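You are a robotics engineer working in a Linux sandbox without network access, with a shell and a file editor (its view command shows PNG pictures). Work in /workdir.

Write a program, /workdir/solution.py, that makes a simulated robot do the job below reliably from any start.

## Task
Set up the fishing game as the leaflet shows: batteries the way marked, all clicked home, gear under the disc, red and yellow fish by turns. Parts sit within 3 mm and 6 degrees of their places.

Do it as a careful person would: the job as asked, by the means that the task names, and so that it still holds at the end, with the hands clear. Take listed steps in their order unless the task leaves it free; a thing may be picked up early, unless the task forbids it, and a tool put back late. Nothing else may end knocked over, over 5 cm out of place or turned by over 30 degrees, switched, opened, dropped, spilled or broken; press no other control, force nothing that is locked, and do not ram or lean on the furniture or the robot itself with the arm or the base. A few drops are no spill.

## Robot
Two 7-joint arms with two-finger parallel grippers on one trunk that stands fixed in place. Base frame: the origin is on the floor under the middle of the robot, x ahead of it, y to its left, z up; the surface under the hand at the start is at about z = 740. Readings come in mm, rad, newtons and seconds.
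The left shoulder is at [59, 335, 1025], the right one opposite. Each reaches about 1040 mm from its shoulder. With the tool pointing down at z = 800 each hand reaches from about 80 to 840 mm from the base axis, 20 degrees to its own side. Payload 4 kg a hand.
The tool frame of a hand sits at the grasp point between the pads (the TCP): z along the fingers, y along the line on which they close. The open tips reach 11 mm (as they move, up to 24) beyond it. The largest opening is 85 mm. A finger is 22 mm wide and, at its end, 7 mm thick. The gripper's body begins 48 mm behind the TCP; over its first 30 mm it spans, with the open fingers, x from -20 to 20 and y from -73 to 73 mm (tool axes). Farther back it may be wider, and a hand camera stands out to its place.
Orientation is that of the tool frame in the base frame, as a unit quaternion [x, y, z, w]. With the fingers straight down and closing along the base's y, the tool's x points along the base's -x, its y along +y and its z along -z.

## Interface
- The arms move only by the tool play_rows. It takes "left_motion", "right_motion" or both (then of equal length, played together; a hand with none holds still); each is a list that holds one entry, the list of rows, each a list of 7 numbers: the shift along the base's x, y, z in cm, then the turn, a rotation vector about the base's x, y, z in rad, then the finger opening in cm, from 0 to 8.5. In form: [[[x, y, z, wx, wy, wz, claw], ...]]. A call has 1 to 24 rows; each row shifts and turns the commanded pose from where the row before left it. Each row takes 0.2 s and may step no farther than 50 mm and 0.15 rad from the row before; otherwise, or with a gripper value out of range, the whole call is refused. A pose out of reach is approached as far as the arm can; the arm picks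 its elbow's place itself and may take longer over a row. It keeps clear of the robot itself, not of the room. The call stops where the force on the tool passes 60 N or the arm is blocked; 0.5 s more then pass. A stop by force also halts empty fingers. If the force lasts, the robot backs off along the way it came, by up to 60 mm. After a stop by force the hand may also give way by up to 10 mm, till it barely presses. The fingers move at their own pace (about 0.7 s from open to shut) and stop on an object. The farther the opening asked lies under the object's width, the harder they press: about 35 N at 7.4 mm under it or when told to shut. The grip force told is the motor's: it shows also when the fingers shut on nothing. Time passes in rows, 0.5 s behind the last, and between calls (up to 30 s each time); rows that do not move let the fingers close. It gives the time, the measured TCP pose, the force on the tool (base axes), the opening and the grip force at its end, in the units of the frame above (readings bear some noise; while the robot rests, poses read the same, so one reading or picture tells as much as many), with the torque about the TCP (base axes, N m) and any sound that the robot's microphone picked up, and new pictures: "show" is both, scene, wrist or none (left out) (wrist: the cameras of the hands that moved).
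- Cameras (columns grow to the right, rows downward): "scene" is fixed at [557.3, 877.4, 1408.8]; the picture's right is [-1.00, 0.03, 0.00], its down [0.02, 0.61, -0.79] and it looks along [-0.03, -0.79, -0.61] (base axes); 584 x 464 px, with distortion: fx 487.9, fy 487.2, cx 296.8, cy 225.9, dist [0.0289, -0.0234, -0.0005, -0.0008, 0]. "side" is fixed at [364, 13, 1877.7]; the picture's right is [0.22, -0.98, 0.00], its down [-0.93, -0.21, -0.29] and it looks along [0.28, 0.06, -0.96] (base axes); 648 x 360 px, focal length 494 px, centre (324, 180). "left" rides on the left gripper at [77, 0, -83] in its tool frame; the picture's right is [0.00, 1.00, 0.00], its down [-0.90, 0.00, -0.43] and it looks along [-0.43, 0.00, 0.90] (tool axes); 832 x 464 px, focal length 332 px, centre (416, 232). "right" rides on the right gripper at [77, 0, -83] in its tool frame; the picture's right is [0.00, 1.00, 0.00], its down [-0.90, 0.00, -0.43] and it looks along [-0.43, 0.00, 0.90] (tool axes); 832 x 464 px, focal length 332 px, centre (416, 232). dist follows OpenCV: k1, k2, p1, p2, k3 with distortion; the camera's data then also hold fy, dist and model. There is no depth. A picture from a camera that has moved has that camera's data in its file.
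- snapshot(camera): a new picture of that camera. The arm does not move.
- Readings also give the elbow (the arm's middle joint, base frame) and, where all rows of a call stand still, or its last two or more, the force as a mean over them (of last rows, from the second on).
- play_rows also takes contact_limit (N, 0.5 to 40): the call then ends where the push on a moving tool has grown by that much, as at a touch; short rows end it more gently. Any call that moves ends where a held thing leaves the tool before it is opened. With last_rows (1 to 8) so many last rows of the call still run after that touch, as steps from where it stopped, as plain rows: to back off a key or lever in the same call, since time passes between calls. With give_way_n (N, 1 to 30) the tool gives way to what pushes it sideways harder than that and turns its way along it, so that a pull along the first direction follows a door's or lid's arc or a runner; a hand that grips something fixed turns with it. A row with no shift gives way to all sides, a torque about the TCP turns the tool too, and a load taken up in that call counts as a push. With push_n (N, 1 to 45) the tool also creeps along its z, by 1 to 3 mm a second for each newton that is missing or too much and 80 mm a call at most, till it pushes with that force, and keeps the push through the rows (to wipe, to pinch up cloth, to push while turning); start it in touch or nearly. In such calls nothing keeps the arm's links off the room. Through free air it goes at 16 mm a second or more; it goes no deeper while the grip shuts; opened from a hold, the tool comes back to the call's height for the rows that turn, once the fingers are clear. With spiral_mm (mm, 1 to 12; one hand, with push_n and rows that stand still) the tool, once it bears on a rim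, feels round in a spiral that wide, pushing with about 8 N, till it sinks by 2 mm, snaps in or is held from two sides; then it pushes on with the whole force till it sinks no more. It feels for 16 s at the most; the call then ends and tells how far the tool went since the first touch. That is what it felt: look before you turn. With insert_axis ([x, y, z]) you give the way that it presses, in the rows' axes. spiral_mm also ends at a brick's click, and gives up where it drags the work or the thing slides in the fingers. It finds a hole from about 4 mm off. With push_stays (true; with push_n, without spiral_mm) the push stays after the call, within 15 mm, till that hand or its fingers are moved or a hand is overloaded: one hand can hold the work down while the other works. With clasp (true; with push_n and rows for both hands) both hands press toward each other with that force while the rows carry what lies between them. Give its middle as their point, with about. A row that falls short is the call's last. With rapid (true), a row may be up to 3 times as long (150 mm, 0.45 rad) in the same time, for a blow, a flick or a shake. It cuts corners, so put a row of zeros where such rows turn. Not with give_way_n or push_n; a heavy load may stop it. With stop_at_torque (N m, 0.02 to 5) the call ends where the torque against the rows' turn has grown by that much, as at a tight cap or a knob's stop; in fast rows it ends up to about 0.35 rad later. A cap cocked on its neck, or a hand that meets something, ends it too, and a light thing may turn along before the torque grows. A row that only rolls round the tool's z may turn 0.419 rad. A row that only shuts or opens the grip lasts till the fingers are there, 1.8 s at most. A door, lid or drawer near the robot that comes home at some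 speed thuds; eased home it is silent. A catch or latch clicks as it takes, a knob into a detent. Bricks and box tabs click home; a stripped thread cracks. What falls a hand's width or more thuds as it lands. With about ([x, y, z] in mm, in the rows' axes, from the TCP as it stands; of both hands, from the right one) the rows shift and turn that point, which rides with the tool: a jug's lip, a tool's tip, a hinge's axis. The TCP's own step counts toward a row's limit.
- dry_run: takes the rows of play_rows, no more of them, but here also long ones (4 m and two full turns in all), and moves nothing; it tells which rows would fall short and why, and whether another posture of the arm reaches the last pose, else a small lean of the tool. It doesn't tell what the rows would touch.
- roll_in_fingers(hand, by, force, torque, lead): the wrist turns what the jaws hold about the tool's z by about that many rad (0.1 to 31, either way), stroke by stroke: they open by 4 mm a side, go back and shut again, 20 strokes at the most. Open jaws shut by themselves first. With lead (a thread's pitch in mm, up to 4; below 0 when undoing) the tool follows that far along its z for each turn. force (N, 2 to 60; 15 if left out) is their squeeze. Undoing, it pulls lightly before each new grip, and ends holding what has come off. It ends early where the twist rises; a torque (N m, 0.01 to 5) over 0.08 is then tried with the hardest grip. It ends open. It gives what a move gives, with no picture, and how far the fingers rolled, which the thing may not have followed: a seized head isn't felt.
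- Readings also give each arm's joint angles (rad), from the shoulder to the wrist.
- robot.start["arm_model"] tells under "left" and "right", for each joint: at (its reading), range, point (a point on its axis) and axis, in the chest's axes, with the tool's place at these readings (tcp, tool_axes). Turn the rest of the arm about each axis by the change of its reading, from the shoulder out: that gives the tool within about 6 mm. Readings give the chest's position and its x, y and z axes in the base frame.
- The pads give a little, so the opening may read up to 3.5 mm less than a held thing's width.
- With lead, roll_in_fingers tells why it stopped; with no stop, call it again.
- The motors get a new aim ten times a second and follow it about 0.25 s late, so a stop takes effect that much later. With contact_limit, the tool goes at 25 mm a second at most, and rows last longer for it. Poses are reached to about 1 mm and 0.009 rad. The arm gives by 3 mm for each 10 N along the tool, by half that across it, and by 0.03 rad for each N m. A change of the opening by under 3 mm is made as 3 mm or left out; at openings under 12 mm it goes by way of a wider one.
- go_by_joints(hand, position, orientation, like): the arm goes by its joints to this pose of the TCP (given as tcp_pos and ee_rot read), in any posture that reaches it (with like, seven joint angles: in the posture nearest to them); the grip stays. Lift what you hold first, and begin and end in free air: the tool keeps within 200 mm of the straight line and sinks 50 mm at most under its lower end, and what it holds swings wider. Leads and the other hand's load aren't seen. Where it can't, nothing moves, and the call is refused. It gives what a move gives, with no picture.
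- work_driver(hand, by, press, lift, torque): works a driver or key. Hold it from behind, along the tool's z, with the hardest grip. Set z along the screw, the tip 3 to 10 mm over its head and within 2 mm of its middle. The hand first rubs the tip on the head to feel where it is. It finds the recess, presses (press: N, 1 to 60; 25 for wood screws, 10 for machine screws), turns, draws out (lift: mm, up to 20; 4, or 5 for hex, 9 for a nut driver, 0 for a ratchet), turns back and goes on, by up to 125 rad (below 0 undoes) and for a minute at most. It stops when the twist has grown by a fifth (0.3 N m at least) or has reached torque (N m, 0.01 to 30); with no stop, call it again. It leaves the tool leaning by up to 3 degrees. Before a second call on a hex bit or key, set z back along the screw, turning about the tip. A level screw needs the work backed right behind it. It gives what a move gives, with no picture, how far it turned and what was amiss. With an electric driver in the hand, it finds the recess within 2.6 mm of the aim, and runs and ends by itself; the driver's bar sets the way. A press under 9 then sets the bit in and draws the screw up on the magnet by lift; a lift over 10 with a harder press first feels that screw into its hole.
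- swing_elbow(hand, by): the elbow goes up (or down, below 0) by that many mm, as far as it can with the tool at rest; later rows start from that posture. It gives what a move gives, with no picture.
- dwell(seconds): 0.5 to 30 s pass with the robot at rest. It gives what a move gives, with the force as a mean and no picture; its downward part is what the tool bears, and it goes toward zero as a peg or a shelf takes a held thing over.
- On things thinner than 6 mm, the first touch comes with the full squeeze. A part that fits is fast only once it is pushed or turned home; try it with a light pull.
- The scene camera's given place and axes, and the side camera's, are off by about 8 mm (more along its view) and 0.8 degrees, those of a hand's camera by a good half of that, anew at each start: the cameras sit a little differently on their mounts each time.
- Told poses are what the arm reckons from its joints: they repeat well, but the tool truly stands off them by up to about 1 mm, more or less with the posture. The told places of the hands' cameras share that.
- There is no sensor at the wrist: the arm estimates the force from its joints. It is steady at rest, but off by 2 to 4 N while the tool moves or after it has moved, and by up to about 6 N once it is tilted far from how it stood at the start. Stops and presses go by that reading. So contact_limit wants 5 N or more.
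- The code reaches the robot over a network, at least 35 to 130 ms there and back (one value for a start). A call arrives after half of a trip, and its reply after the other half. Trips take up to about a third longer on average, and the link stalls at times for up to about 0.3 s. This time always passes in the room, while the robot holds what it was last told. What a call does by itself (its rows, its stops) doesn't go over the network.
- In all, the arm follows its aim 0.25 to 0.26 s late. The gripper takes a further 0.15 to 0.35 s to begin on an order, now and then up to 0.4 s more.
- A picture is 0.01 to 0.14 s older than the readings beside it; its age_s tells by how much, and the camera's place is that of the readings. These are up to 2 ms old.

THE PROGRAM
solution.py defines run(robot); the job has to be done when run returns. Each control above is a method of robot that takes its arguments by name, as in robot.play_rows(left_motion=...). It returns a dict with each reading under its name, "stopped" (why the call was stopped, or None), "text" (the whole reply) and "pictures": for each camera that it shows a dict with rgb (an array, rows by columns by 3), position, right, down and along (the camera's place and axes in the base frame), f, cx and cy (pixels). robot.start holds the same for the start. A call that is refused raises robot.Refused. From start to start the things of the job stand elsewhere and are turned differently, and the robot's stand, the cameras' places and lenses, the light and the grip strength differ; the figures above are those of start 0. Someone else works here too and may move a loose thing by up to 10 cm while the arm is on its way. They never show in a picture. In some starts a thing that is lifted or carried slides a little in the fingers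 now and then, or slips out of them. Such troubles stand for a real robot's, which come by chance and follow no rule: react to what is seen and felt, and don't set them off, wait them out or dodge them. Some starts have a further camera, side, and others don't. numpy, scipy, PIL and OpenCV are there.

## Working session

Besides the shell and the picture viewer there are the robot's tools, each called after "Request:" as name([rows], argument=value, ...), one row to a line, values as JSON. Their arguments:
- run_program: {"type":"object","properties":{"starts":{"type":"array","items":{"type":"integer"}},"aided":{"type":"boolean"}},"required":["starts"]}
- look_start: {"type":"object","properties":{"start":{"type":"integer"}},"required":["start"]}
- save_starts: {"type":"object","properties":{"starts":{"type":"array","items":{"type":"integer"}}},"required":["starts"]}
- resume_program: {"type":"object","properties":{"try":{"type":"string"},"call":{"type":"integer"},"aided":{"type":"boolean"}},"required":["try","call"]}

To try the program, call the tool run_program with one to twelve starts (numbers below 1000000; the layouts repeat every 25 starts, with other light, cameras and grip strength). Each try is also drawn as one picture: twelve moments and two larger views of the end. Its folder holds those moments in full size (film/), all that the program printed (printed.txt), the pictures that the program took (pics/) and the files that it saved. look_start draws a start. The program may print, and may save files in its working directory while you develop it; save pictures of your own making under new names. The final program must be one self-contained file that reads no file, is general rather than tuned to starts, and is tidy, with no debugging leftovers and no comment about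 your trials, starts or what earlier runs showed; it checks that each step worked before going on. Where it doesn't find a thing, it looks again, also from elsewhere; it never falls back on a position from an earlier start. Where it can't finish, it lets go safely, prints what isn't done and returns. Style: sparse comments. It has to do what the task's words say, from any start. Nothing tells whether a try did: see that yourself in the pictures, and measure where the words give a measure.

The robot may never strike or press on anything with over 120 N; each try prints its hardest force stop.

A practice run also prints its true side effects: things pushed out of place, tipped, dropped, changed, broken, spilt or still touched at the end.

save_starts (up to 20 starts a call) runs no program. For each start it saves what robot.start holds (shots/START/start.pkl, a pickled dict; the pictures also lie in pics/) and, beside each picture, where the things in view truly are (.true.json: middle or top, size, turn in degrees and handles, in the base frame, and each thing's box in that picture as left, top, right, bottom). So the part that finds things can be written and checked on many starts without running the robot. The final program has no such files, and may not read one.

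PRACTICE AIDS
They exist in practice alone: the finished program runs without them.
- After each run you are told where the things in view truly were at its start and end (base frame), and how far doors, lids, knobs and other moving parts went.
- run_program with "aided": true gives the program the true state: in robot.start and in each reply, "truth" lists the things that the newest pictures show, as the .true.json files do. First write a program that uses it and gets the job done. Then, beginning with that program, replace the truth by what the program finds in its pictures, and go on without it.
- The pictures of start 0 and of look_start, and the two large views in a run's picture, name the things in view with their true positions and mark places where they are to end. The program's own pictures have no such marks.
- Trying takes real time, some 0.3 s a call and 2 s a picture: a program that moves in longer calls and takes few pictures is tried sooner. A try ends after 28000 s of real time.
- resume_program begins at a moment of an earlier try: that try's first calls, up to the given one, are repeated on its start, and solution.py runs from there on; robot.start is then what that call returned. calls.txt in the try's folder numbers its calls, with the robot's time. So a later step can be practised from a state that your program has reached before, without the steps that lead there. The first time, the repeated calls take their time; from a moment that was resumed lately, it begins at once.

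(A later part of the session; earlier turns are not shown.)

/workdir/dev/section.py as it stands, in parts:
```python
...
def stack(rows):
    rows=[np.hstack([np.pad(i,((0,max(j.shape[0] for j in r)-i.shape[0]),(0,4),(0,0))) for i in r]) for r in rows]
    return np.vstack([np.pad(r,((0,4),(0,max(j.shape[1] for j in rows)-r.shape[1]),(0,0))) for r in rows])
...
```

```bash
cd /workdir; mkdir -p src
cat > src/10_geometry.py <<'E'
"""Sets up the fishing game. Lengths are in mm and angles in degrees; poses are 4 x 4 matrices."""
from dataclasses import dataclass, field

import cv2
import numpy as np
from scipy.spatial import cKDTree
from scipy.spatial.transform import Rotation

TABLE = 740.0
X, Y, Z = np.eye(3)


# ---------------------------------------------------------------- geometry

def frame(position=(0, 0, 0), axes=np.eye(3)):
    pose = np.eye(4)
    pose[:3, :3], pose[:3, 3] = axes, position
    return pose


def turn(vector):
    return Rotation.from_rotvec(np.radians(vector)).as_matrix()


def turn_of(axes):
    return np.degrees(Rotation.from_matrix(axes).as_rotvec())


def flat(x, y, z, yaw=0.0):
    return frame((x, y, z), turn(Z * yaw))


def inverse(pose):
    return frame(-pose[:3, 3] @ pose[:3, :3], pose[:3, :3].T)


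def apply(pose, points):
    return np.asarray(points, float) @ pose[:3, :3].T + pose[:3, 3]


def shifted(pose, by):
    return frame(pose[:3, 3] + by, pose[:3, :3])


def turned_about(pose, vector, point):
    axes = turn(vector)
    return frame(point - axes @ point, axes) @ pose


def norm(vector):
    return np.linalg.norm(vector, axis=-1)


def unit(vector):
    return vector / (norm(vector) + 1e-12)


def wrap(angle, period=360):
    return (angle + period / 2) % period - period / 2


def heading(vector):
    return np.degrees(np.arctan2(vector[1], vector[0]))


def angle_between(a, b):
    return np.degrees(np.arccos(np.clip(unit(a) @ unit(b), -1, 1)))


def angle_about(a, b, axis):
    return np.degrees(np.arctan2(np.cross(a, b) @ axis, a @ b))


def swing(a, b):
    """The shortest turn vector that takes direction a to direction b."""
    return unit(np.cross(a, b)) * angle_between(a, b)


def polar(radius, angle):
    return radius * np.array([np.cos(np.radians(angle)), np.sin(np.radians(angle))])


def pointing_down(position, yaw):
    """A tool pose whose camera looks toward the heading yaw."""
    return frame(position, turn(Z * yaw) @ np.diag([-1.0, 1, -1]))


def lathe(profile, at=(0, 0), sides=40):
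    ring = polar(1, np.arange(sides) * 360 / sides).T
    return np.vstack([np.c_[at + radius * ring, np.full(sides, z)] for radius, z in profile])


def box(x0, x1, y0, y1, z0, z1):
    return np.array([[x, y, z] for x in (x0, x1) for y in (y0, y1) for z in (z0, z1)], float)


def spaced(start, end, step):
    return np.linspace(start, end, int(np.ceil(np.max(np.abs(np.subtract(end, start))) / step)) + 1)


def lathe_skin(profile, at=(0, 0), step=4):
    rings = np.vstack([spaced(a, b, step) for a, b in zip(profile, profile[1:])])
    return np.vstack([lathe([ring], at, int(2 * np.pi * ring[0] / step) + 3) for ring in rings])


def box_skin(x0, x1, y0, y1, z0, z1, step=4):
    grid = np.stack(np.meshgrid(spaced(x0, x1, step), spaced(y0, y1, step), spaced(z0, z1, step)), -1)
    grid = grid.reshape(-1, 3)
    return grid[((grid == [x0, y0, z0]) | (grid == [x1, y1, z1])).any(1)]


E
cat > src/40_arm.py <<'E'
# ---------------------------------------------------------------- arms

UPPER_ARM, FOREARM, HAND = 420.8, 314.3, 309.5


class Trouble(Exception):
    """A step did not go as planned."""


class Arm:
    def __init__(self, robot, name):
        self.robot, self.name = robot, name
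        self.side = 1 if name == "left" else -1
        start = robot.start
        self.shoulder = np.add(start["chest position"], [59, 335 * self.side, 0])
        self.read(start)
        self.aim = self.pose
        self.opening = min(self.width, 85)
        self.camera = Camera()
        self.heard = ""

    def read(self, reply):
        def value(key):
            return np.array(reply[f"{self.name}_{key}"], float)
        self.pose = frame(value("tcp_pos"), Rotation.from_quat(value("ee_rot")).as_matrix())
        self.force, self.width = value("contact_force"), float(value("width"))
        self.joints, self.elbow = np.degrees(value("joint angles")), value("elbow")

    def posture(self, pose):
        """Stretch, the three wrist angles and the elbow's place, with the elbow at its highest."""
        line = pose[:3, 3] - HAND * pose[:3, 2] - self.shoulder
        stretch = norm(line)
        along = min((UPPER_ARM ** 2 - FOREARM ** 2 + stretch ** 2) / (2 * stretch), UPPER_ARM)
        hinge = unit(np.cross(Z, line))
        elbow = along * unit(line) + np.sqrt(UPPER_ARM ** 2 - along ** 2) * np.cross(unit(line), hinge)
        forearm = unit(line - elbow)
        bend = unit(np.cross(forearm, pose[:3, 2]))
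        return (stretch, angle_about(hinge, bend, forearm), angle_between(forearm, pose[:3, 2]),
                angle_about(bend, -pose[:3, 1], pose[:3, 2]), self.shoulder + elbow)

    def strain(self, pose):
        """0 for an easy pose, more near the joints' ends, infinite beyond them."""
        stretch, twist, bend, roll, _ = self.posture(pose)
        near = np.array([(stretch - 685) / 40, (300 - stretch) / 45, (abs(twist) - 45) / 35,
                         (bend - 95) / 17, (32 - bend) / 20, (abs(roll) - 140) / 25])
        return np.inf if near.max() > 1 else float((np.maximum(near, 0) ** 2).sum())

    def split(self, pose):
        """The tool's lean, the wrist's bearing from the shoulder and the tool's yaw against it."""
        lean = swing(-Z, pose[:3, 2])
        bearing = heading(pose[:3, 3] - HAND * pose[:3, 2] - self.shoulder)
        return lean, bearing, wrap(heading(turn(-lean) @ pose[:3, 0]) - bearing)

    def path(self, goals, step=40):
        """Poses, one a row, through the goals; the wrist turns the way that its last joint allows."""
        poses, start = [], self.aim
        lean, bearing, yaw = self.split(start)
        joint = -self.side * (self.joints[6] + self.joints[4] * np.cos(np.radians(self.joints[5])))
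        yaw = bearing + joint + wrap(yaw - joint)
        for goal in goals:
            new_lean, bearing, new_yaw = self.split(goal)
            if norm(turn_of(goal[:3, :3] @ start[:3, :3].T)) < 10 and norm(goal[:2, 3] - start[:2, 3]) < 30:
                new_yaw = yaw + wrap(bearing + new_yaw - yaw)
            else:
                roll = -self.posture(goal)[3]
                new_yaw = bearing + roll + wrap(new_yaw - roll)
            shift = goal[:3, 3] - start[:3, 3]
            rows = int(max(norm(shift) / step, np.hypot(new_yaw - yaw, norm(new_lean - lean)) / 7.5)) + 1
            for part in np.arange(1, rows + 1) / rows:
                upright = pointing_down(start[:3, 3] + part * shift, yaw + part * (new_yaw - yaw) + 180)
                poses.append(turned_about(upright, lean + part * (new_lean - lean), upright[:3, 3]))
            start, lean, yaw = goal, new_lean, new_yaw
        return poses

    def play(self, poses, show="none", **options):
        """Plays the poses as rows and tells whether they all ran."""
        for first in range(0, len(poses), 24):
            rows = []
            for pose in poses[first:first + 24]:
                spin = np.radians(turn_of(pose[:3, :3] @ self.aim[:3, :3].T))
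                row = [*(pose[:3, 3] - self.aim[:3, 3]) / 10, *spin, self.opening / 10]
                rows.append([round(float(value), 5) for value in row])
                self.aim = pose
            last = first + 24 >= len(poses)
            self.reply = self.robot.play_rows(**{f"{self.name}_motion": [rows]},
                                              show=show if last else "none", **options)
            self.read(self.reply)
            self.heard += " ".join(line for line in self.reply["text"].split("\n") if "sound" in line)
            if self.reply["stopped"] or "out of reach" in self.reply["text"]:
                self.aim = self.pose
                return False
        return True

    def move(self, *goals, step=40, rest=0, **options):
        poses = self.path(goals, step)
        done = self.play(poses + poses[-1:] * rest, **options)
        if done and norm(self.force) < 6:
            lag = self.pose[:3, 3] - self.aim[:3, 3]
            spin = turn_of(self.pose[:3, :3] @ self.aim[:3, :3].T)
            share = 1 if norm(lag) > 2 or norm(spin) > 1.2 else 0.3
            self.aim = frame(self.aim[:3, 3] + share * lag, turn(share * spin) @ self.aim[:3, :3])
        return done

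    def set_fingers(self, opening, **options):
        self.opening = float(np.clip(opening, 0, 85))
        return self.play([self.aim] * 3, **options)

    def raise_elbow(self):
        if norm(self.elbow - self.posture(self.pose)[4]) > 110:
            self.read(self.robot.swing_elbow(hand=self.name, by=200))


E
cat src/10_geometry.py src/40_arm.py > solution.py; cat >> solution.py <<'E'
import pickle
class Camera: pass
def run(robot):
    LOG=[];A={n:Arm(robot,n) for n in('left','right')};truth=robot.start['truth']
    def shot(a,pose,tag):
        ok=a.move(*pose,rest=2,show='wrist')
        print(a.name,tag,ok,a.pose[:3,3],a.joints[4:].round(),np.round(a.posture(a.pose)[:4]),round(norm(a.elbow-a.posture(a.pose)[4])),[l for l in a.reply['text'].split('\n') if 'reach' in l],a.reply['stopped'],file=open('out.txt','a'))
        if a.name in a.reply['pictures']: LOG.append(dict(tag=tag,arm=a.name,png=cv2.imencode('.png',a.reply['pictures'][a.name]['rgb'])[1],tool=a.pose,w=a.width,truth=a.reply['truth']))
    for n,a in A.items(): LOG.append(dict(tag='start',arm=n,png=cv2.imencode('.png',robot.start['pictures'][n]['rgb'])[1],tool=a.pose,w=a.width,truth=truth))
    b=[t for t in truth if 'base' in t['name']][0];B=flat(*b['centre'][:2],740,b['yaw'])@flat(-42,0,0)
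    for a in A.values(): shot(a,[pointing_down([580,a.side*360,1020],a.side*90)],'out')
    for n in('left','right'):
        a=A[n];s=a.side
        shot(a,[pointing_down([580,s*230,1020],-s*90)],'in')
        c=apply(B,[40,0,0])
        for yaw in(-s*90,s*90):
            p=np.r_[c[:2]-polar(10,yaw),935]
            while a.strain(pointing_down(p,yaw))>.5 and a.posture(pointing_down(p,yaw))[0]>660: p[:2]-=10*unit(p[:2]-a.shoulder[:2])
            shot(a,[pointing_down(p,yaw)],'base')
        k=0
        for t in truth:
            if ('toy fish' in t['name'] and 'rod' not in t['name'] or 'disc' in t['name'])!=(s>0) or 'base' in t['name'] or 'holder' in t['name']: continue
            k+=1
            if s>0 and k>4: continue
            p=np.array(t['centre']);p[2]=950 if 'rod' in t['name'] else 860
            if s<0 and min(norm(p[:2]-r['centre'][:2]) for r in truth if 'rod' in r['name'])<110: p[2]=max(p[2],925)
            az=heading(p-a.shoulder);yaw=az+s*(40,100,60)[k%3]
            while a.posture(pointing_down(p,yaw))[0]>700: p[:2]-=10*unit(p[:2]-a.shoulder[:2])
            g=pointing_down(p,yaw)
            shot(a,[shifted(a.aim,Z*(950-a.aim[2,3])),shifted(g,Z*(950-p[2])),g],t['name'])
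        a.move(shifted(a.aim,Z*(980-a.aim[2,3])),pointing_down([380,s*480,1000],s*90))
    pickle.dump(LOG,open('log.pkl','wb'))
E
```

```text
(no output)
```

Request:
run_program(starts=[0,7,10,13,20,23], aided=true)

```text
start 0: the program ran to its end; ended at 82 s after 25 calls; force stops 0; side effects: none; picture: runs/007_start0/film.png
truly, at the start (base frame, mm): fishing game base middle [660.0, 32.0, 776.0], turned -1.0 degrees; drive gear middle [548.0, -182.0, 745.0], turned 152.0 degrees; pond disc middle [531.0, 251.0, 760.0], turned -56.0 degrees; red toy fish middle [705.0, 252.0, 760.0], turned -62.0 degrees; yellow toy fish middle [750.0, 196.0, 760.0], turned -113.0 degrees; red toy fish middle [691.0, 395.0, 760.0], turned -59.0 degrees; yellow toy fish middle [539.0, 475.0, 760.0], turned -135.0 degrees; red toy fish middle [748.0, 367.0, 760.0], turned 152.0 degrees; yellow toy fish middle [848.0, 415.0, 760.0], turned 150.0 degrees; toy fishing rod middle [715.0, -208.0, 820.0], turned -88.0 degrees; toy fishing rod middle [716.0, -264.0, 820.0], turned -88.0 degrees; round battery middle [739.0, -425.0, 753.0], turned 21.0 degrees; round battery middle [717.0, -345.0, 753.0], turned -37.0 degrees; battery cover middle [803.0, -195.0, 758.0], turned 108.0 degrees; hub cap middle [894.0, -238.0, 749.0], turned -29.0 degrees; parts holder middle [664.0, -238.0, 760.0], turned -88.0 degrees
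truly, at the end (base frame, mm): fishing game base middle [660.0, 32.0, 776.0], turned -1.0 degrees; drive gear middle [548.0, -182.0, 745.0], turned 152.0 degrees; pond disc middle [531.0, 251.0, 760.0], turned -56.0 degrees; red toy fish middle [705.0, 252.0, 760.0], turned -62.0 degrees; yellow toy fish middle [750.0, 196.0, 760.0], turned -113.0 degrees; red toy fish middle [691.0, 395.0, 760.0], turned -59.0 degrees; yellow toy fish middle [539.0, 475.0, 760.0], turned -135.0 degrees; red toy fish middle [748.0, 367.0, 760.0], turned 152.0 degrees; yellow toy fish middle [848.0, 415.0, 760.0], turned 150.0 degrees; toy fishing rod middle [715.0, -208.0, 820.0], turned -88.0 degrees; toy fishing rod middle [716.0, -264.0, 820.0], turned -88.0 degrees; round battery middle [739.0, -425.0, 753.0], turned 21.0 degrees; round battery middle [717.0, -345.0, 753.0], turned -37.0 degrees; battery cover middle [803.0, -195.0, 758.0], turned 108.0 degrees; hub cap middle [894.0, -238.0, 749.0], turned -29.0 degrees

start 7: the program ran to its end; ended at 87 s after 25 calls; force stops 0; side effects: none; picture: runs/007_start7/film.png
truly, at the start (base frame, mm): fishing game base middle [632.0, 19.0, 776.0], turned 90.0 degrees; drive gear middle [541.0, -331.0, 745.0], turned 147.0 degrees; pond disc middle [498.0, 322.0, 760.0], turned -103.0 degrees; red toy fish middle [753.0, 235.0, 760.0], turned 51.0 degrees; yellow toy fish middle [675.0, 190.0, 760.0], turned 93.0 degrees; red toy fish middle [771.0, 387.0, 760.0], turned 57.0 degrees; yellow toy fish middle [530.0, 502.0, 760.0], turned -172.0 degrees; red toy fish middle [576.0, 525.0, 760.0], turned 96.0 degrees; yellow toy fish middle [571.0, 458.0, 760.0], turned 93.0 degrees; toy fishing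 rod middle [695.0, -203.0, 820.0], turned -111.0 degrees; toy fishing rod middle [675.0, -255.0, 820.0], turned -111.0 degrees; round battery middle [488.0, 28.0, 753.0], turned 159.0 degrees; round battery middle [639.0, -398.0, 753.0], turned 53.0 degrees; battery cover middle [429.0, -69.0, 758.0], turned -50.0 degrees; hub cap middle [460.0, -167.0, 749.0], turned 113.0 degrees; parts holder middle [637.0, -210.0, 760.0], turned -111.0 degrees
truly, at the end (base frame, mm): fishing game base middle [632.0, 19.0, 776.0], turned 90.0 degrees; drive gear middle [541.0, -331.0, 745.0], turned 147.0 degrees; pond disc middle [498.0, 322.0, 760.0], turned -103.0 degrees; red toy fish middle [753.0, 235.0, 760.0], turned 51.0 degrees; yellow toy fish middle [675.0, 190.0, 760.0], turned 93.0 degrees; red toy fish middle [771.0, 387.0, 760.0], turned 57.0 degrees; yellow toy fish middle [530.0, 502.0, 760.0], turned -172.0 degrees; red toy fish middle [576.0, 525.0, 760.0], turned 96.0 degrees; yellow toy fish middle [571.0, 458.0, 760.0], turned 93.0 degrees; toy fishing rod middle [695.0, -203.0, 820.0], turned -111.0 degrees; toy fishing rod middle [675.0, -255.0, 820.0], turned -111.0 degrees; round battery middle [488.0, 28.0, 753.0], turned 159.0 degrees; round battery middle [639.0, -398.0, 753.0], turned 53.0 degrees; battery cover middle [429.0, -69.0, 758.0], turned -50.0 degrees; hub cap middle [460.0, -167.0, 749.0], turned 113.0 degrees

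start 10: the program ran to its end; ended at 82 s after 25 calls; force stops 0; side effects: none; picture: runs/007_start10/film.png
truly, at the start (base frame, mm): fishing game base middle [651.0, -107.0, 776.0], turned -7.0 degrees; drive gear middle [736.0, -447.0, 745.0], turned 74.0 degrees; pond disc middle [432.0, 169.0, 760.0], turned 146.0 degrees; red toy fish middle [725.0, 48.0, 760.0], turned -77.0 degrees; yellow toy fish middle [605.0, 185.0, 760.0], turned -91.0 degrees; red toy fish middle [750.0, 222.0, 760.0], turned -129.0 degrees; yellow toy fish middle [467.0, 370.0, 760.0], turned 145.0 degrees; red toy fish middle [552.0, 371.0, 760.0], turned 160.0 degrees; yellow toy fish middle [787.0, 305.0, 760.0], turned 175.0 degrees; toy fishing rod middle [531.0, -262.0, 820.0], turned -70.0 degrees; toy fishing rod middle [550.0, -315.0, 820.0], turned -70.0 degrees; round battery middle [450.0, -356.0, 763.0], turned 18.0 degrees; round battery middle [642.0, -284.0, 753.0], turned -90.0 degrees; battery cover middle [822.0, -434.0, 758.0], turned -148.0 degrees; hub cap middle [778.0, -299.0, 749.0], turned -15.0 degrees; parts holder middle [492.0, -306.0, 760.0], turned -70.0 degrees
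truly, at the end (base frame, mm): fishing game base middle [651.0, -107.0, 776.0], turned -7.0 degrees; drive gear middle [736.0, -447.0, 745.0], turned 74.0 degrees; pond disc middle [432.0, 169.0, 760.0], turned 146.0 degrees; red toy fish middle [725.0, 48.0, 760.0], turned -77.0 degrees; yellow toy fish middle [605.0, 185.0, 760.0], turned -91.0 degrees; red toy fish middle [750.0, 222.0, 760.0], turned -129.0 degrees; yellow toy fish middle [467.0, 370.0, 760.0], turned 145.0 degrees; red toy fish middle [552.0, 371.0, 760.0], turned 160.0 degrees; yellow toy fish middle [787.0, 305.0, 760.0], turned 175.0 degrees; toy fishing rod middle [531.0, -262.0, 820.0], turned -70.0 degrees; toy fishing rod middle [550.0, -315.0, 820.0], turned -70.0 degrees; round battery middle [450.0, -356.0, 763.0], turned 18.0 degrees; round battery middle [642.0, -284.0, 753.0], turned -90.0 degrees; battery cover middle [822.0, -434.0, 758.0], turned -148.0 degrees; hub cap middle [778.0, -299.0, 749.0], turned -15.0 degrees; parts holder middle [492.0, -306.0, 760.0], turned -70.0 degrees

start 13: the program ran to its end; ended at 82 s after 25 calls; force stops 0; side effects: none; picture: runs/007_start13/film.png
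truly, at the start (base frame, mm): fishing game base middle [545.0, -175.0, 776.0], turned -16.0 degrees; drive gear middle [660.0, -478.0, 745.0], turned -106.0 degrees; pond disc middle [451.0, 100.0, 760.0], turned 151.0 degrees; red toy fish middle [755.0, -46.0, 760.0], turned 93.0 degrees; yellow toy fish middle [682.0, 103.0, 760.0], turned -97.0 degrees; red toy fish middle [716.0, 184.0, 760.0], turned -45.0 degrees; yellow toy fish middle [467.0, 253.0, 760.0], turned -98.0 degrees; red toy fish middle [518.0, 274.0, 760.0], turned -135.0 degrees; yellow toy fish middle [598.0, 215.0, 760.0], turned -100.0 degrees; toy fishing rod middle [647.0, -357.0, 820.0], turned -90.0 degrees; toy fishing rod middle [647.0, -413.0, 820.0], turned -90.0 degrees; round battery middle [429.0, -371.0, 753.0], turned -47.0 degrees; round battery middle [812.0, -339.0, 753.0], turned -131.0 degrees; battery cover middle [717.0, -367.0, 758.0], turned 175.0 degrees; hub cap middle [450.0, -490.0, 749.0], turned 175.0 degrees; parts holder middle [595.0, -385.0, 760.0], turned -90.0 degrees
truly, at the end (base frame, mm): fishing game base middle [624.0, -146.0, 776.0], turned -16.0 degrees; drive gear middle [660.0, -478.0, 745.0], turned -106.0 degrees; pond disc middle [451.0, 100.0, 760.0], turned 151.0 degrees; red toy fish middle [755.0, -46.0, 760.0], turned 93.0 degrees; yellow toy fish middle [682.0, 103.0, 760.0], turned -97.0 degrees; red toy fish middle [716.0, 184.0, 760.0], turned -45.0 degrees; yellow toy fish middle [467.0, 253.0, 760.0], turned -98.0 degrees; red toy fish middle [518.0, 274.0, 760.0], turned -135.0 degrees; yellow toy fish middle [598.0, 215.0, 760.0], turned -100.0 degrees; toy fishing rod middle [647.0, -357.0, 820.0], turned -90.0 degrees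; toy fishing rod middle [647.0, -413.0, 820.0], turned -90.0 degrees; round battery middle [429.0, -371.0, 753.0], turned -47.0 degrees; round battery middle [812.0, -339.0, 753.0], turned -131.0 degrees; battery cover middle [717.0, -367.0, 758.0], turned 175.0 degrees; hub cap middle [450.0, -490.0, 749.0], turned 175.0 degrees; parts holder middle [595.0, -385.0, 760.0], turned -90.0 degrees

start 20: the program ran to its end; ended at 80 s after 25 calls; force stops 0; side effects: none; picture: runs/007_start20/film.png
truly, at the start (base frame, mm): fishing game base middle [456.0, 64.0, 776.0], turned -167.0 degrees; drive gear middle [380.0, -135.0, 745.0], turned 81.0 degrees; pond disc middle [535.0, 294.0, 760.0], turned 9.0 degrees; red toy fish middle [680.0, 122.0, 760.0], turned -174.0 degrees; yellow toy fish middle [697.0, 197.0, 760.0], turned -25.0 degrees; red toy fish middle [727.0, 321.0, 760.0], turned 4.0 degrees; yellow toy fish middle [499.0, 422.0, 760.0], turned -100.0 degrees; red toy fish middle [629.0, 510.0, 760.0], turned 71.0 degrees; yellow toy fish middle [567.0, 533.0, 760.0], turned -52.0 degrees; toy fishing rod middle [751.0, -32.0, 820.0], turned -76.0 degrees; toy fishing rod middle [765.0, -86.0, 820.0], turned -76.0 degrees; round battery middle [681.0, 28.0, 753.0], turned -21.0 degrees; round battery middle [521.0, -109.0, 753.0], turned -90.0 degrees; battery cover middle [643.0, -250.0, 758.0], turned 155.0 degrees; hub cap middle [530.0, -285.0, 749.0], turned -113.0 degrees; parts holder middle [708.0, -71.0, 760.0], turned -76.0 degrees
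truly, at the end (base frame, mm): fishing game base middle [456.0, 64.0, 776.0], turned -167.0 degrees; drive gear middle [380.0, -135.0, 745.0], turned 81.0 degrees; pond disc middle [535.0, 294.0, 760.0], turned 9.0 degrees; red toy fish middle [680.0, 122.0, 760.0], turned -174.0 degrees; yellow toy fish middle [697.0, 197.0, 760.0], turned -25.0 degrees; red toy fish middle [727.0, 321.0, 760.0], turned 4.0 degrees; yellow toy fish middle [499.0, 422.0, 760.0], turned -100.0 degrees; red toy fish middle [629.0, 510.0, 760.0], turned 71.0 degrees; yellow toy fish middle [567.0, 533.0, 760.0], turned -52.0 degrees; toy fishing rod middle [751.0, -32.0, 820.0], turned -76.0 degrees; toy fishing rod middle [765.0, -86.0, 820.0], turned -76.0 degrees; round battery middle [681.0, 28.0, 753.0], turned -21.0 degrees; round battery middle [521.0, -109.0, 753.0], turned -90.0 degrees; battery cover middle [643.0, -250.0, 758.0], turned 155.0 degrees

start 23: the program ran to its end; ended at 80 s after 25 calls; force stops 0; side effects: none; picture: runs/007_start23/film.png
truly, at the start (base frame, mm): fishing game base middle [605.0, -50.0, 776.0], turned -90.0 degrees; drive gear middle [394.0, -216.0, 745.0], turned -154.0 degrees; pond disc middle [496.0, 217.0, 760.0], turned 118.0 degrees; red toy fish middle [735.0, 233.0, 760.0], turned 56.0 degrees; yellow toy fish middle [680.0, 142.0, 760.0], turned 151.0 degrees; red toy fish middle [758.0, 292.0, 760.0], turned 79.0 degrees; yellow toy fish middle [615.0, 364.0, 760.0], turned -72.0 degrees; red toy fish middle [514.0, 373.0, 760.0], turned 155.0 degrees; yellow toy fish middle [708.0, 372.0, 760.0], turned -70.0 degrees; toy fishing rod middle [646.0, -257.0, 820.0], turned -90.0 degrees;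 toy fishing rod middle [646.0, -313.0, 820.0], turned -90.0 degrees; round battery middle [747.0, -86.0, 753.0], turned 69.0 degrees; round battery middle [447.0, -84.0, 753.0], turned 165.0 degrees; battery cover middle [727.0, -283.0, 758.0], turned 51.0 degrees; hub cap middle [452.0, -375.0, 749.0], turned 176.0 degrees; parts holder middle [595.0, -285.0, 760.0], turned -90.0 degrees
truly, at the end (base frame, mm): fishing game base middle [605.0, -50.0, 776.0], turned -90.0 degrees; drive gear middle [394.0, -216.0, 745.0], turned -154.0 degrees; pond disc middle [496.0, 217.0, 760.0], turned 118.0 degrees; red toy fish middle [735.0, 233.0, 760.0], turned 56.0 degrees; yellow toy fish middle [680.0, 142.0, 760.0], turned 151.0 degrees; red toy fish middle [758.0, 292.0, 760.0], turned 79.0 degrees; yellow toy fish middle [615.0, 364.0, 760.0], turned -72.0 degrees; red toy fish middle [514.0, 373.0, 760.0], turned 155.0 degrees; yellow toy fish middle [708.0, 372.0, 760.0], turned -70.0 degrees; toy fishing rod middle [646.0, -257.0, 820.0], turned -90.0 degrees; toy fishing rod middle [646.0, -313.0, 820.0], turned -90.0 degrees; round battery middle [747.0, -86.0, 753.0], turned 69.0 degrees; round battery middle [447.0, -84.0, 753.0], turned 165.0 degrees; battery cover middle [727.0, -283.0, 758.0], turned 51.0 degrees; hub cap middle [452.0, -375.0, 749.0], turned 176.0 degrees; parts holder middle [595.0, -285.0, 760.0], turned -90.0 degrees
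```

```bash
cd /workdir; ls runs; cut -c1-200 runs/*_start7/out.txt; grep -h False runs/*/out.txt | cut -c1-300
```

```text
003_start0
004_start4
005_start4
006_start4
007_start0
007_start10
007_start13
007_start20
007_start23
007_start7
left out True [ 580.7  360.5 1020.5] [ 4. 79. 91.] [605.   0.  79.  93.] 18 [] None
right out True [ 579.4 -360.7 1020.3] [11. 80. 85.] [605.   0.  80. -93.] 48 [] None
left in True [ 580.7  230.7 1020.5] [-17.  82. -87.] [ 613.    0.   80. -101.] 67 [] None
left base True [632.1  26.4 935.2] [ -23.   86. -108.] [ 687.    0.   84. -118.] 52 [] None
left base True [632.1   7.  934.9] [ 3. 86. 59.] [696.  -0.  86.  60.] 12 [] None
left pond disc True [497.3 321.5 859.6] [ 1. 46. 80.] [462.   0.  46.  80.] 9 [] None
left red toy fish True [733.3 237.7 860.4] [  9.  80. 117.] [696.  -0.  80. 120.] 23 [] None
left yellow toy fish True [674.9 190.1 859.9] [ 13.  70. 133.] [649.   0.  70. 140.] 42 [] None
left red toy fish True [741.1 384.6 860. ] [ 1. 81. 80.] [699.   0.  81.  80.] 6 [] None
right in True [ 579.6 -230.6 1020.3] [-10.  81. -93.] [614.   0.  81. 101.] 37 [] None
right base True [631.4   6.8 934.5] [ -14.   88. -115.] [702.   0.  88. 121.] 25 [] None
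right base True [631.7  25.8 935.1] [10. 90. 55.] [711.   0.  91. -58.] 22 [] None
right drive gear True [ 540.2 -331.8  859.6] [ 8. 51. 74.] [504.  -0.  51. -80.] 33 [] None
right toy fishing rod True [ 694.2 -203.9  949.7] [ 17.  87. 113.] [ 691.    0.   87. -120.] 44 [] None
right toy fishing rod True [ 674.6 -255.6  949.8] [ 19.  82. 131.] [ 662.    0.   80. -140.] 59 [] None
right round battery True [488.   27.5 860.3] [15. 60. 70.] [579.  -0.  59. -80.] 56 [] None
right round battery True [ 638.5 -398.7  859.7] [ 14.  63. 111.] [ 601.   -0.   62. -120.] 50 [] None
right battery cover True [428.9 -69.  859.7] [ 25.  51. 118.] [ 479.   -0.   48. -140.] 98 [] None
right hub cap True [ 459.6 -168.   860. ] [12. 46. 70.] [458.  -0.  46. -80.] 49 [] None
```

```bash
cd /workdir && ls -la . src dev runs tmp | head -120
```

```text
.:
total 64
drwxr-xr-x  9 agent agent  4096 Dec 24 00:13 .
drwxr-xr-x 22 root  root   4096 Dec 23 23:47 ..
drwxr-xr-x  2 agent agent  4096 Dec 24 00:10 dev
-rw-r--r--  1 agent agent   756 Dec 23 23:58 mont.py
drwxr-xr-x  2 agent agent  4096 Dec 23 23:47 pics
drwxr-xr-x 12 agent agent  4096 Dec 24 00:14 runs
drwxr-xr-x 27 agent agent  4096 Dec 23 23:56 shots
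-rw-r--r--  1 agent agent 10732 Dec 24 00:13 solution.py
drwxr-xr-x  2 agent agent  4096 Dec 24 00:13 src
drwxr-xr-x  3 agent agent  4096 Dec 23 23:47 start0
drwxr-xr-x  2 agent agent  4096 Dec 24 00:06 tmp
-rw-r--r--  1 agent agent  1523 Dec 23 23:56 tools_layout.py
-rw-r--r--  1 agent agent  1036 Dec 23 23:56 tools_montage.py

dev:
total 52
drwxr-xr-x 2 agent agent 4096 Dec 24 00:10 .
drwxr-xr-x 9 agent agent 4096 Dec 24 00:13 ..
-rw-r--r-- 1 agent agent 2065 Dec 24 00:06 ba2.py
-rw-r--r-- 1 agent agent 2836 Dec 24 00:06 ba_base.py
-rw-r--r-- 1 agent agent 1962 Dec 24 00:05 colors.py
-rw-r--r-- 1 agent agent 1850 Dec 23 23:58 lib0.py
-rw-r--r-- 1 agent agent 2394 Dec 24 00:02 lib1.py
-rw-r--r-- 1 agent agent 1263 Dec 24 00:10 ortho.py
-rw-r--r-- 1 agent agent 5381 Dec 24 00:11 parts.py
-rw-r--r-- 1 agent agent 2359 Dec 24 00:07 section.py
-rw-r--r-- 1 agent agent 5332 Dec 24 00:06 vis0.py

runs:
total 48
drwxr-xr-x 12 agent agent 4096 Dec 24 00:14 .
drwxr-xr-x  9 agent agent 4096 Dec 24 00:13 ..
drwxr-xr-x  4 agent agent 4096 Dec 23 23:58 003_start0
drwxr-xr-x  4 agent agent 4096 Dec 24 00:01 004_start4
drwxr-xr-x  4 agent agent 4096 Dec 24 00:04 005_start4
drwxr-xr-x  4 agent agent 4096 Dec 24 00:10 006_start4
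drwxr-xr-x  4 agent agent 4096 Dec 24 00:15 007_start0
drwxr-xr-x  4 agent agent 4096 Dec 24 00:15 007_start10
drwxr-xr-x  4 agent agent 4096 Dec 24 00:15 007_start13
drwxr-xr-x  4 agent agent 4096 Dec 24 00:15 007_start20
drwxr-xr-x  4 agent agent 4096 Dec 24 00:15 007_start23
drwxr-xr-x  4 agent agent 4096 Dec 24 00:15 007_start7

src:
total 20
drwxr-xr-x 2 agent agent 4096 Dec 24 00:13 .
drwxr-xr-x 9 agent agent 4096 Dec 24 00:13 ..
-rw-r--r-- 1 agent agent 2948 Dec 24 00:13 10_geometry.py
-rw-r--r-- 1 agent agent 5552 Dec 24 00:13 40_arm.py

tmp:
total 15132
drwxr-xr-x 2 agent agent    4096 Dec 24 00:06 .
drwxr-xr-x 9 agent agent    4096 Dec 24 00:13 ..
-rw-r--r-- 1 agent agent 1945609 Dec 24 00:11 a.png
-rw-r--r-- 1 agent agent   32966 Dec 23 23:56 all.txt
-rw-r--r-- 1 agent agent 3583770 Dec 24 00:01 b.png
-rw-r--r-- 1 agent agent     388 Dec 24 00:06 ba_cam.pkl
-rw-r--r-- 1 agent agent     388 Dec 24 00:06 ba_mix.pkl
-rw-r--r-- 1 agent agent     388 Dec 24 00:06 ba_tcp.pkl
-rw-r--r-- 1 agent agent  125788 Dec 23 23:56 lay.png
-rw-r--r-- 1 agent agent 3571169 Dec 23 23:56 m0.png
-rw-r--r-- 1 agent agent 3459200 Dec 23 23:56 m1.png
-rw-r--r-- 1 agent agent 2739704 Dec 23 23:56 m2.png
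-rw-r--r-- 1 agent agent    3002 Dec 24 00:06 poses.pkl
```

```bash
cd /workdir && cat src/10_geometry.py src/40_arm.py
```

```text
"""Sets up the fishing game. Lengths are in mm and angles in degrees; poses are 4 x 4 matrices."""
from dataclasses import dataclass, field

import cv2
import numpy as np
from scipy.spatial import cKDTree
from scipy.spatial.transform import Rotation

TABLE = 740.0
X, Y, Z = np.eye(3)


# ---------------------------------------------------------------- geometry

def frame(position=(0, 0, 0), axes=np.eye(3)):
    pose = np.eye(4)
    pose[:3, :3], pose[:3, 3] = axes, position
    return pose


def turn(vector):
    return Rotation.from_rotvec(np.radians(vector)).as_matrix()


def turn_of(axes):
    return np.degrees(Rotation.from_matrix(axes).as_rotvec())


def flat(x, y, z, yaw=0.0):
    return frame((x, y, z), turn(Z * yaw))


def inverse(pose):
    return frame(-pose[:3, 3] @ pose[:3, :3], pose[:3, :3].T)


def apply(pose, points):
    return np.asarray(points, float) @ pose[:3, :3].T + pose[:3, 3]


def shifted(pose, by):
    return frame(pose[:3, 3] + by, pose[:3, :3])


def turned_about(pose, vector, point):
    axes = turn(vector)
    return frame(point - axes @ point, axes) @ pose


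def norm(vector):
    return np.linalg.norm(vector, axis=-1)


def unit(vector):
    return vector / (norm(vector) + 1e-12)


def wrap(angle, period=360):
    return (angle + period / 2) % period - period / 2


def heading(vector):
    return np.degrees(np.arctan2(vector[1], vector[0]))


def angle_between(a, b):
    return np.degrees(np.arccos(np.clip(unit(a) @ unit(b), -1, 1)))


def angle_about(a, b, axis):
    return np.degrees(np.arctan2(np.cross(a, b) @ axis, a @ b))


def swing(a, b):
    """The shortest turn vector that takes direction a to direction b."""
    return unit(np.cross(a, b)) * angle_between(a, b)


def polar(radius, angle):
    return radius * np.array([np.cos(np.radians(angle)), np.sin(np.radians(angle))])


def pointing_down(position, yaw):
    """A tool pose whose camera looks toward the heading yaw."""
    return frame(position, turn(Z * yaw) @ np.diag([-1.0, 1, -1]))


def lathe(profile, at=(0, 0), sides=40):
    ring = polar(1, np.arange(sides) * 360 / sides).T
    return np.vstack([np.c_[at + radius * ring, np.full(sides, z)] for radius, z in profile])


def box(x0, x1, y0, y1, z0, z1):
    return np.array([[x, y, z] for x in (x0, x1) for y in (y0, y1) for z in (z0, z1)], float)


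def spaced(start, end, step):
    return np.linspace(start, end, int(np.ceil(np.max(np.abs(np.subtract(end, start))) / step)) + 1)


def lathe_skin(profile, at=(0, 0), step=4):
    rings = np.vstack([spaced(a, b, step) for a, b in zip(profile, profile[1:])])
    return np.vstack([lathe([ring], at, int(2 * np.pi * ring[0] / step) + 3) for ring in rings])


def box_skin(x0, x1, y0, y1, z0, z1, step=4):
    grid = np.stack(np.meshgrid(spaced(x0, x1, step), spaced(y0, y1, step), spaced(z0, z1, step)), -1)
    grid = grid.reshape(-1, 3)
    return grid[((grid == [x0, y0, z0]) | (grid == [x1, y1, z1])).any(1)]


# ---------------------------------------------------------------- arms

UPPER_ARM, FOREARM, HAND = 420.8, 314.3, 309.5


class Trouble(Exception):
    """A step did not go as planned."""


class Arm:
    def __init__(self, robot, name):
        self.robot, self.name = robot, name
        self.side = 1 if name == "left" else -1
        start = robot.start
        self.shoulder = np.add(start["chest position"], [59, 335 * self.side, 0])
        self.read(start)
        self.aim = self.pose
        self.opening = min(self.width, 85)
        self.camera = Camera()
        self.heard = ""

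    def read(self, reply):
        def value(key):
            return np.array(reply[f"{self.name}_{key}"], float)
        self.pose = frame(value("tcp_pos"), Rotation.from_quat(value("ee_rot")).as_matrix())
        self.force, self.width = value("contact_force"), float(value("width"))
        self.joints, self.elbow = np.degrees(value("joint angles")), value("elbow")

    def posture(self, pose):
        """Stretch, the three wrist angles and the elbow's place, with the elbow at its highest."""
        line = pose[:3, 3] - HAND * pose[:3, 2] - self.shoulder
        stretch = norm(line)
        along = min((UPPER_ARM ** 2 - FOREARM ** 2 + stretch ** 2) / (2 * stretch), UPPER_ARM)
        hinge = unit(np.cross(Z, line))
        elbow = along * unit(line) + np.sqrt(UPPER_ARM ** 2 - along ** 2) * np.cross(unit(line), hinge)
        forearm = unit(line - elbow)
        bend = unit(np.cross(forearm, pose[:3, 2]))
        return (stretch, angle_about(hinge, bend, forearm), angle_between(forearm, pose[:3, 2]),
                angle_about(bend, -pose[:3, 1], pose[:3, 2]), self.shoulder + elbow)

    def strain(self, pose):
        """0 for an easy pose, more near the joints' ends, infinite beyond them."""
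        stretch, twist, bend, roll, _ = self.posture(pose)
        near = np.array([(stretch - 685) / 40, (300 - stretch) / 45, (abs(twist) - 45) / 35,
                         (bend - 95) / 17, (32 - bend) / 20, (abs(roll) - 140) / 25])
        return np.inf if near.max() > 1 else float((np.maximum(near, 0) ** 2).sum())

    def split(self, pose):
        """The tool's lean, the wrist's bearing from the shoulder and the tool's yaw against it."""
        lean = swing(-Z, pose[:3, 2])
        bearing = heading(pose[:3, 3] - HAND * pose[:3, 2] - self.shoulder)
        return lean, bearing, wrap(heading(turn(-lean) @ pose[:3, 0]) - bearing)

    def path(self, goals, step=40):
        """Poses, one a row, through the goals; the wrist turns the way that its last joint allows."""
        poses, start = [], self.aim
        lean, bearing, yaw = self.split(start)
        joint = -self.side * (self.joints[6] + self.joints[4] * np.cos(np.radians(self.joints[5])))
        yaw = bearing + joint + wrap(yaw - joint)
        for goal in goals:
            new_lean, bearing, new_yaw = self.split(goal)
            if norm(turn_of(goal[:3, :3] @ start[:3, :3].T)) < 10 and norm(goal[:2, 3] - start[:2, 3]) < 30:
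                new_yaw = yaw + wrap(bearing + new_yaw - yaw)
            else:
                roll = -self.posture(goal)[3]
                new_yaw = bearing + roll + wrap(new_yaw - roll)
            shift = goal[:3, 3] - start[:3, 3]
            rows = int(max(norm(shift) / step, np.hypot(new_yaw - yaw, norm(new_lean - lean)) / 7.5)) + 1
            for part in np.arange(1, rows + 1) / rows:
                upright = pointing_down(start[:3, 3] + part * shift, yaw + part * (new_yaw - yaw) + 180)
                poses.append(turned_about(upright, lean + part * (new_lean - lean), upright[:3, 3]))
            start, lean, yaw = goal, new_lean, new_yaw
        return poses

    def play(self, poses, show="none", **options):
        """Plays the poses as rows and tells whether they all ran."""
        for first in range(0, len(poses), 24):
            rows = []
            for pose in poses[first:first + 24]:
                spin = np.radians(turn_of(pose[:3, :3] @ self.aim[:3, :3].T))
                row = [*(pose[:3, 3] - self.aim[:3, 3]) / 10, *spin, self.opening / 10]
                rows.append([round(float(value), 5) for value in row])
                self.aim = pose
            last = first + 24 >= len(poses)
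            self.reply = self.robot.play_rows(**{f"{self.name}_motion": [rows]},
                                              show=show if last else "none", **options)
            self.read(self.reply)
            self.heard += " ".join(line for line in self.reply["text"].split("\n") if "sound" in line)
            if self.reply["stopped"] or "out of reach" in self.reply["text"]:
                self.aim = self.pose
                return False
        return True

    def move(self, *goals, step=40, rest=0, **options):
        poses = self.path(goals, step)
        done = self.play(poses + poses[-1:] * rest, **options)
        if done and norm(self.force) < 6:
            lag = self.pose[:3, 3] - self.aim[:3, 3]
            spin = turn_of(self.pose[:3, :3] @ self.aim[:3, :3].T)
            share = 1 if norm(lag) > 2 or norm(spin) > 1.2 else 0.3
            self.aim = frame(self.aim[:3, 3] + share * lag, turn(share * spin) @ self.aim[:3, :3])
        return done

    def set_fingers(self, opening, **options):
        self.opening = float(np.clip(opening, 0, 85))
        return self.play([self.aim] * 3, **options)

    def raise_elbow(self):
        if norm(self.elbow - self.posture(self.pose)[4]) > 110:
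            self.read(self.robot.swing_elbow(hand=self.name, by=200))
```

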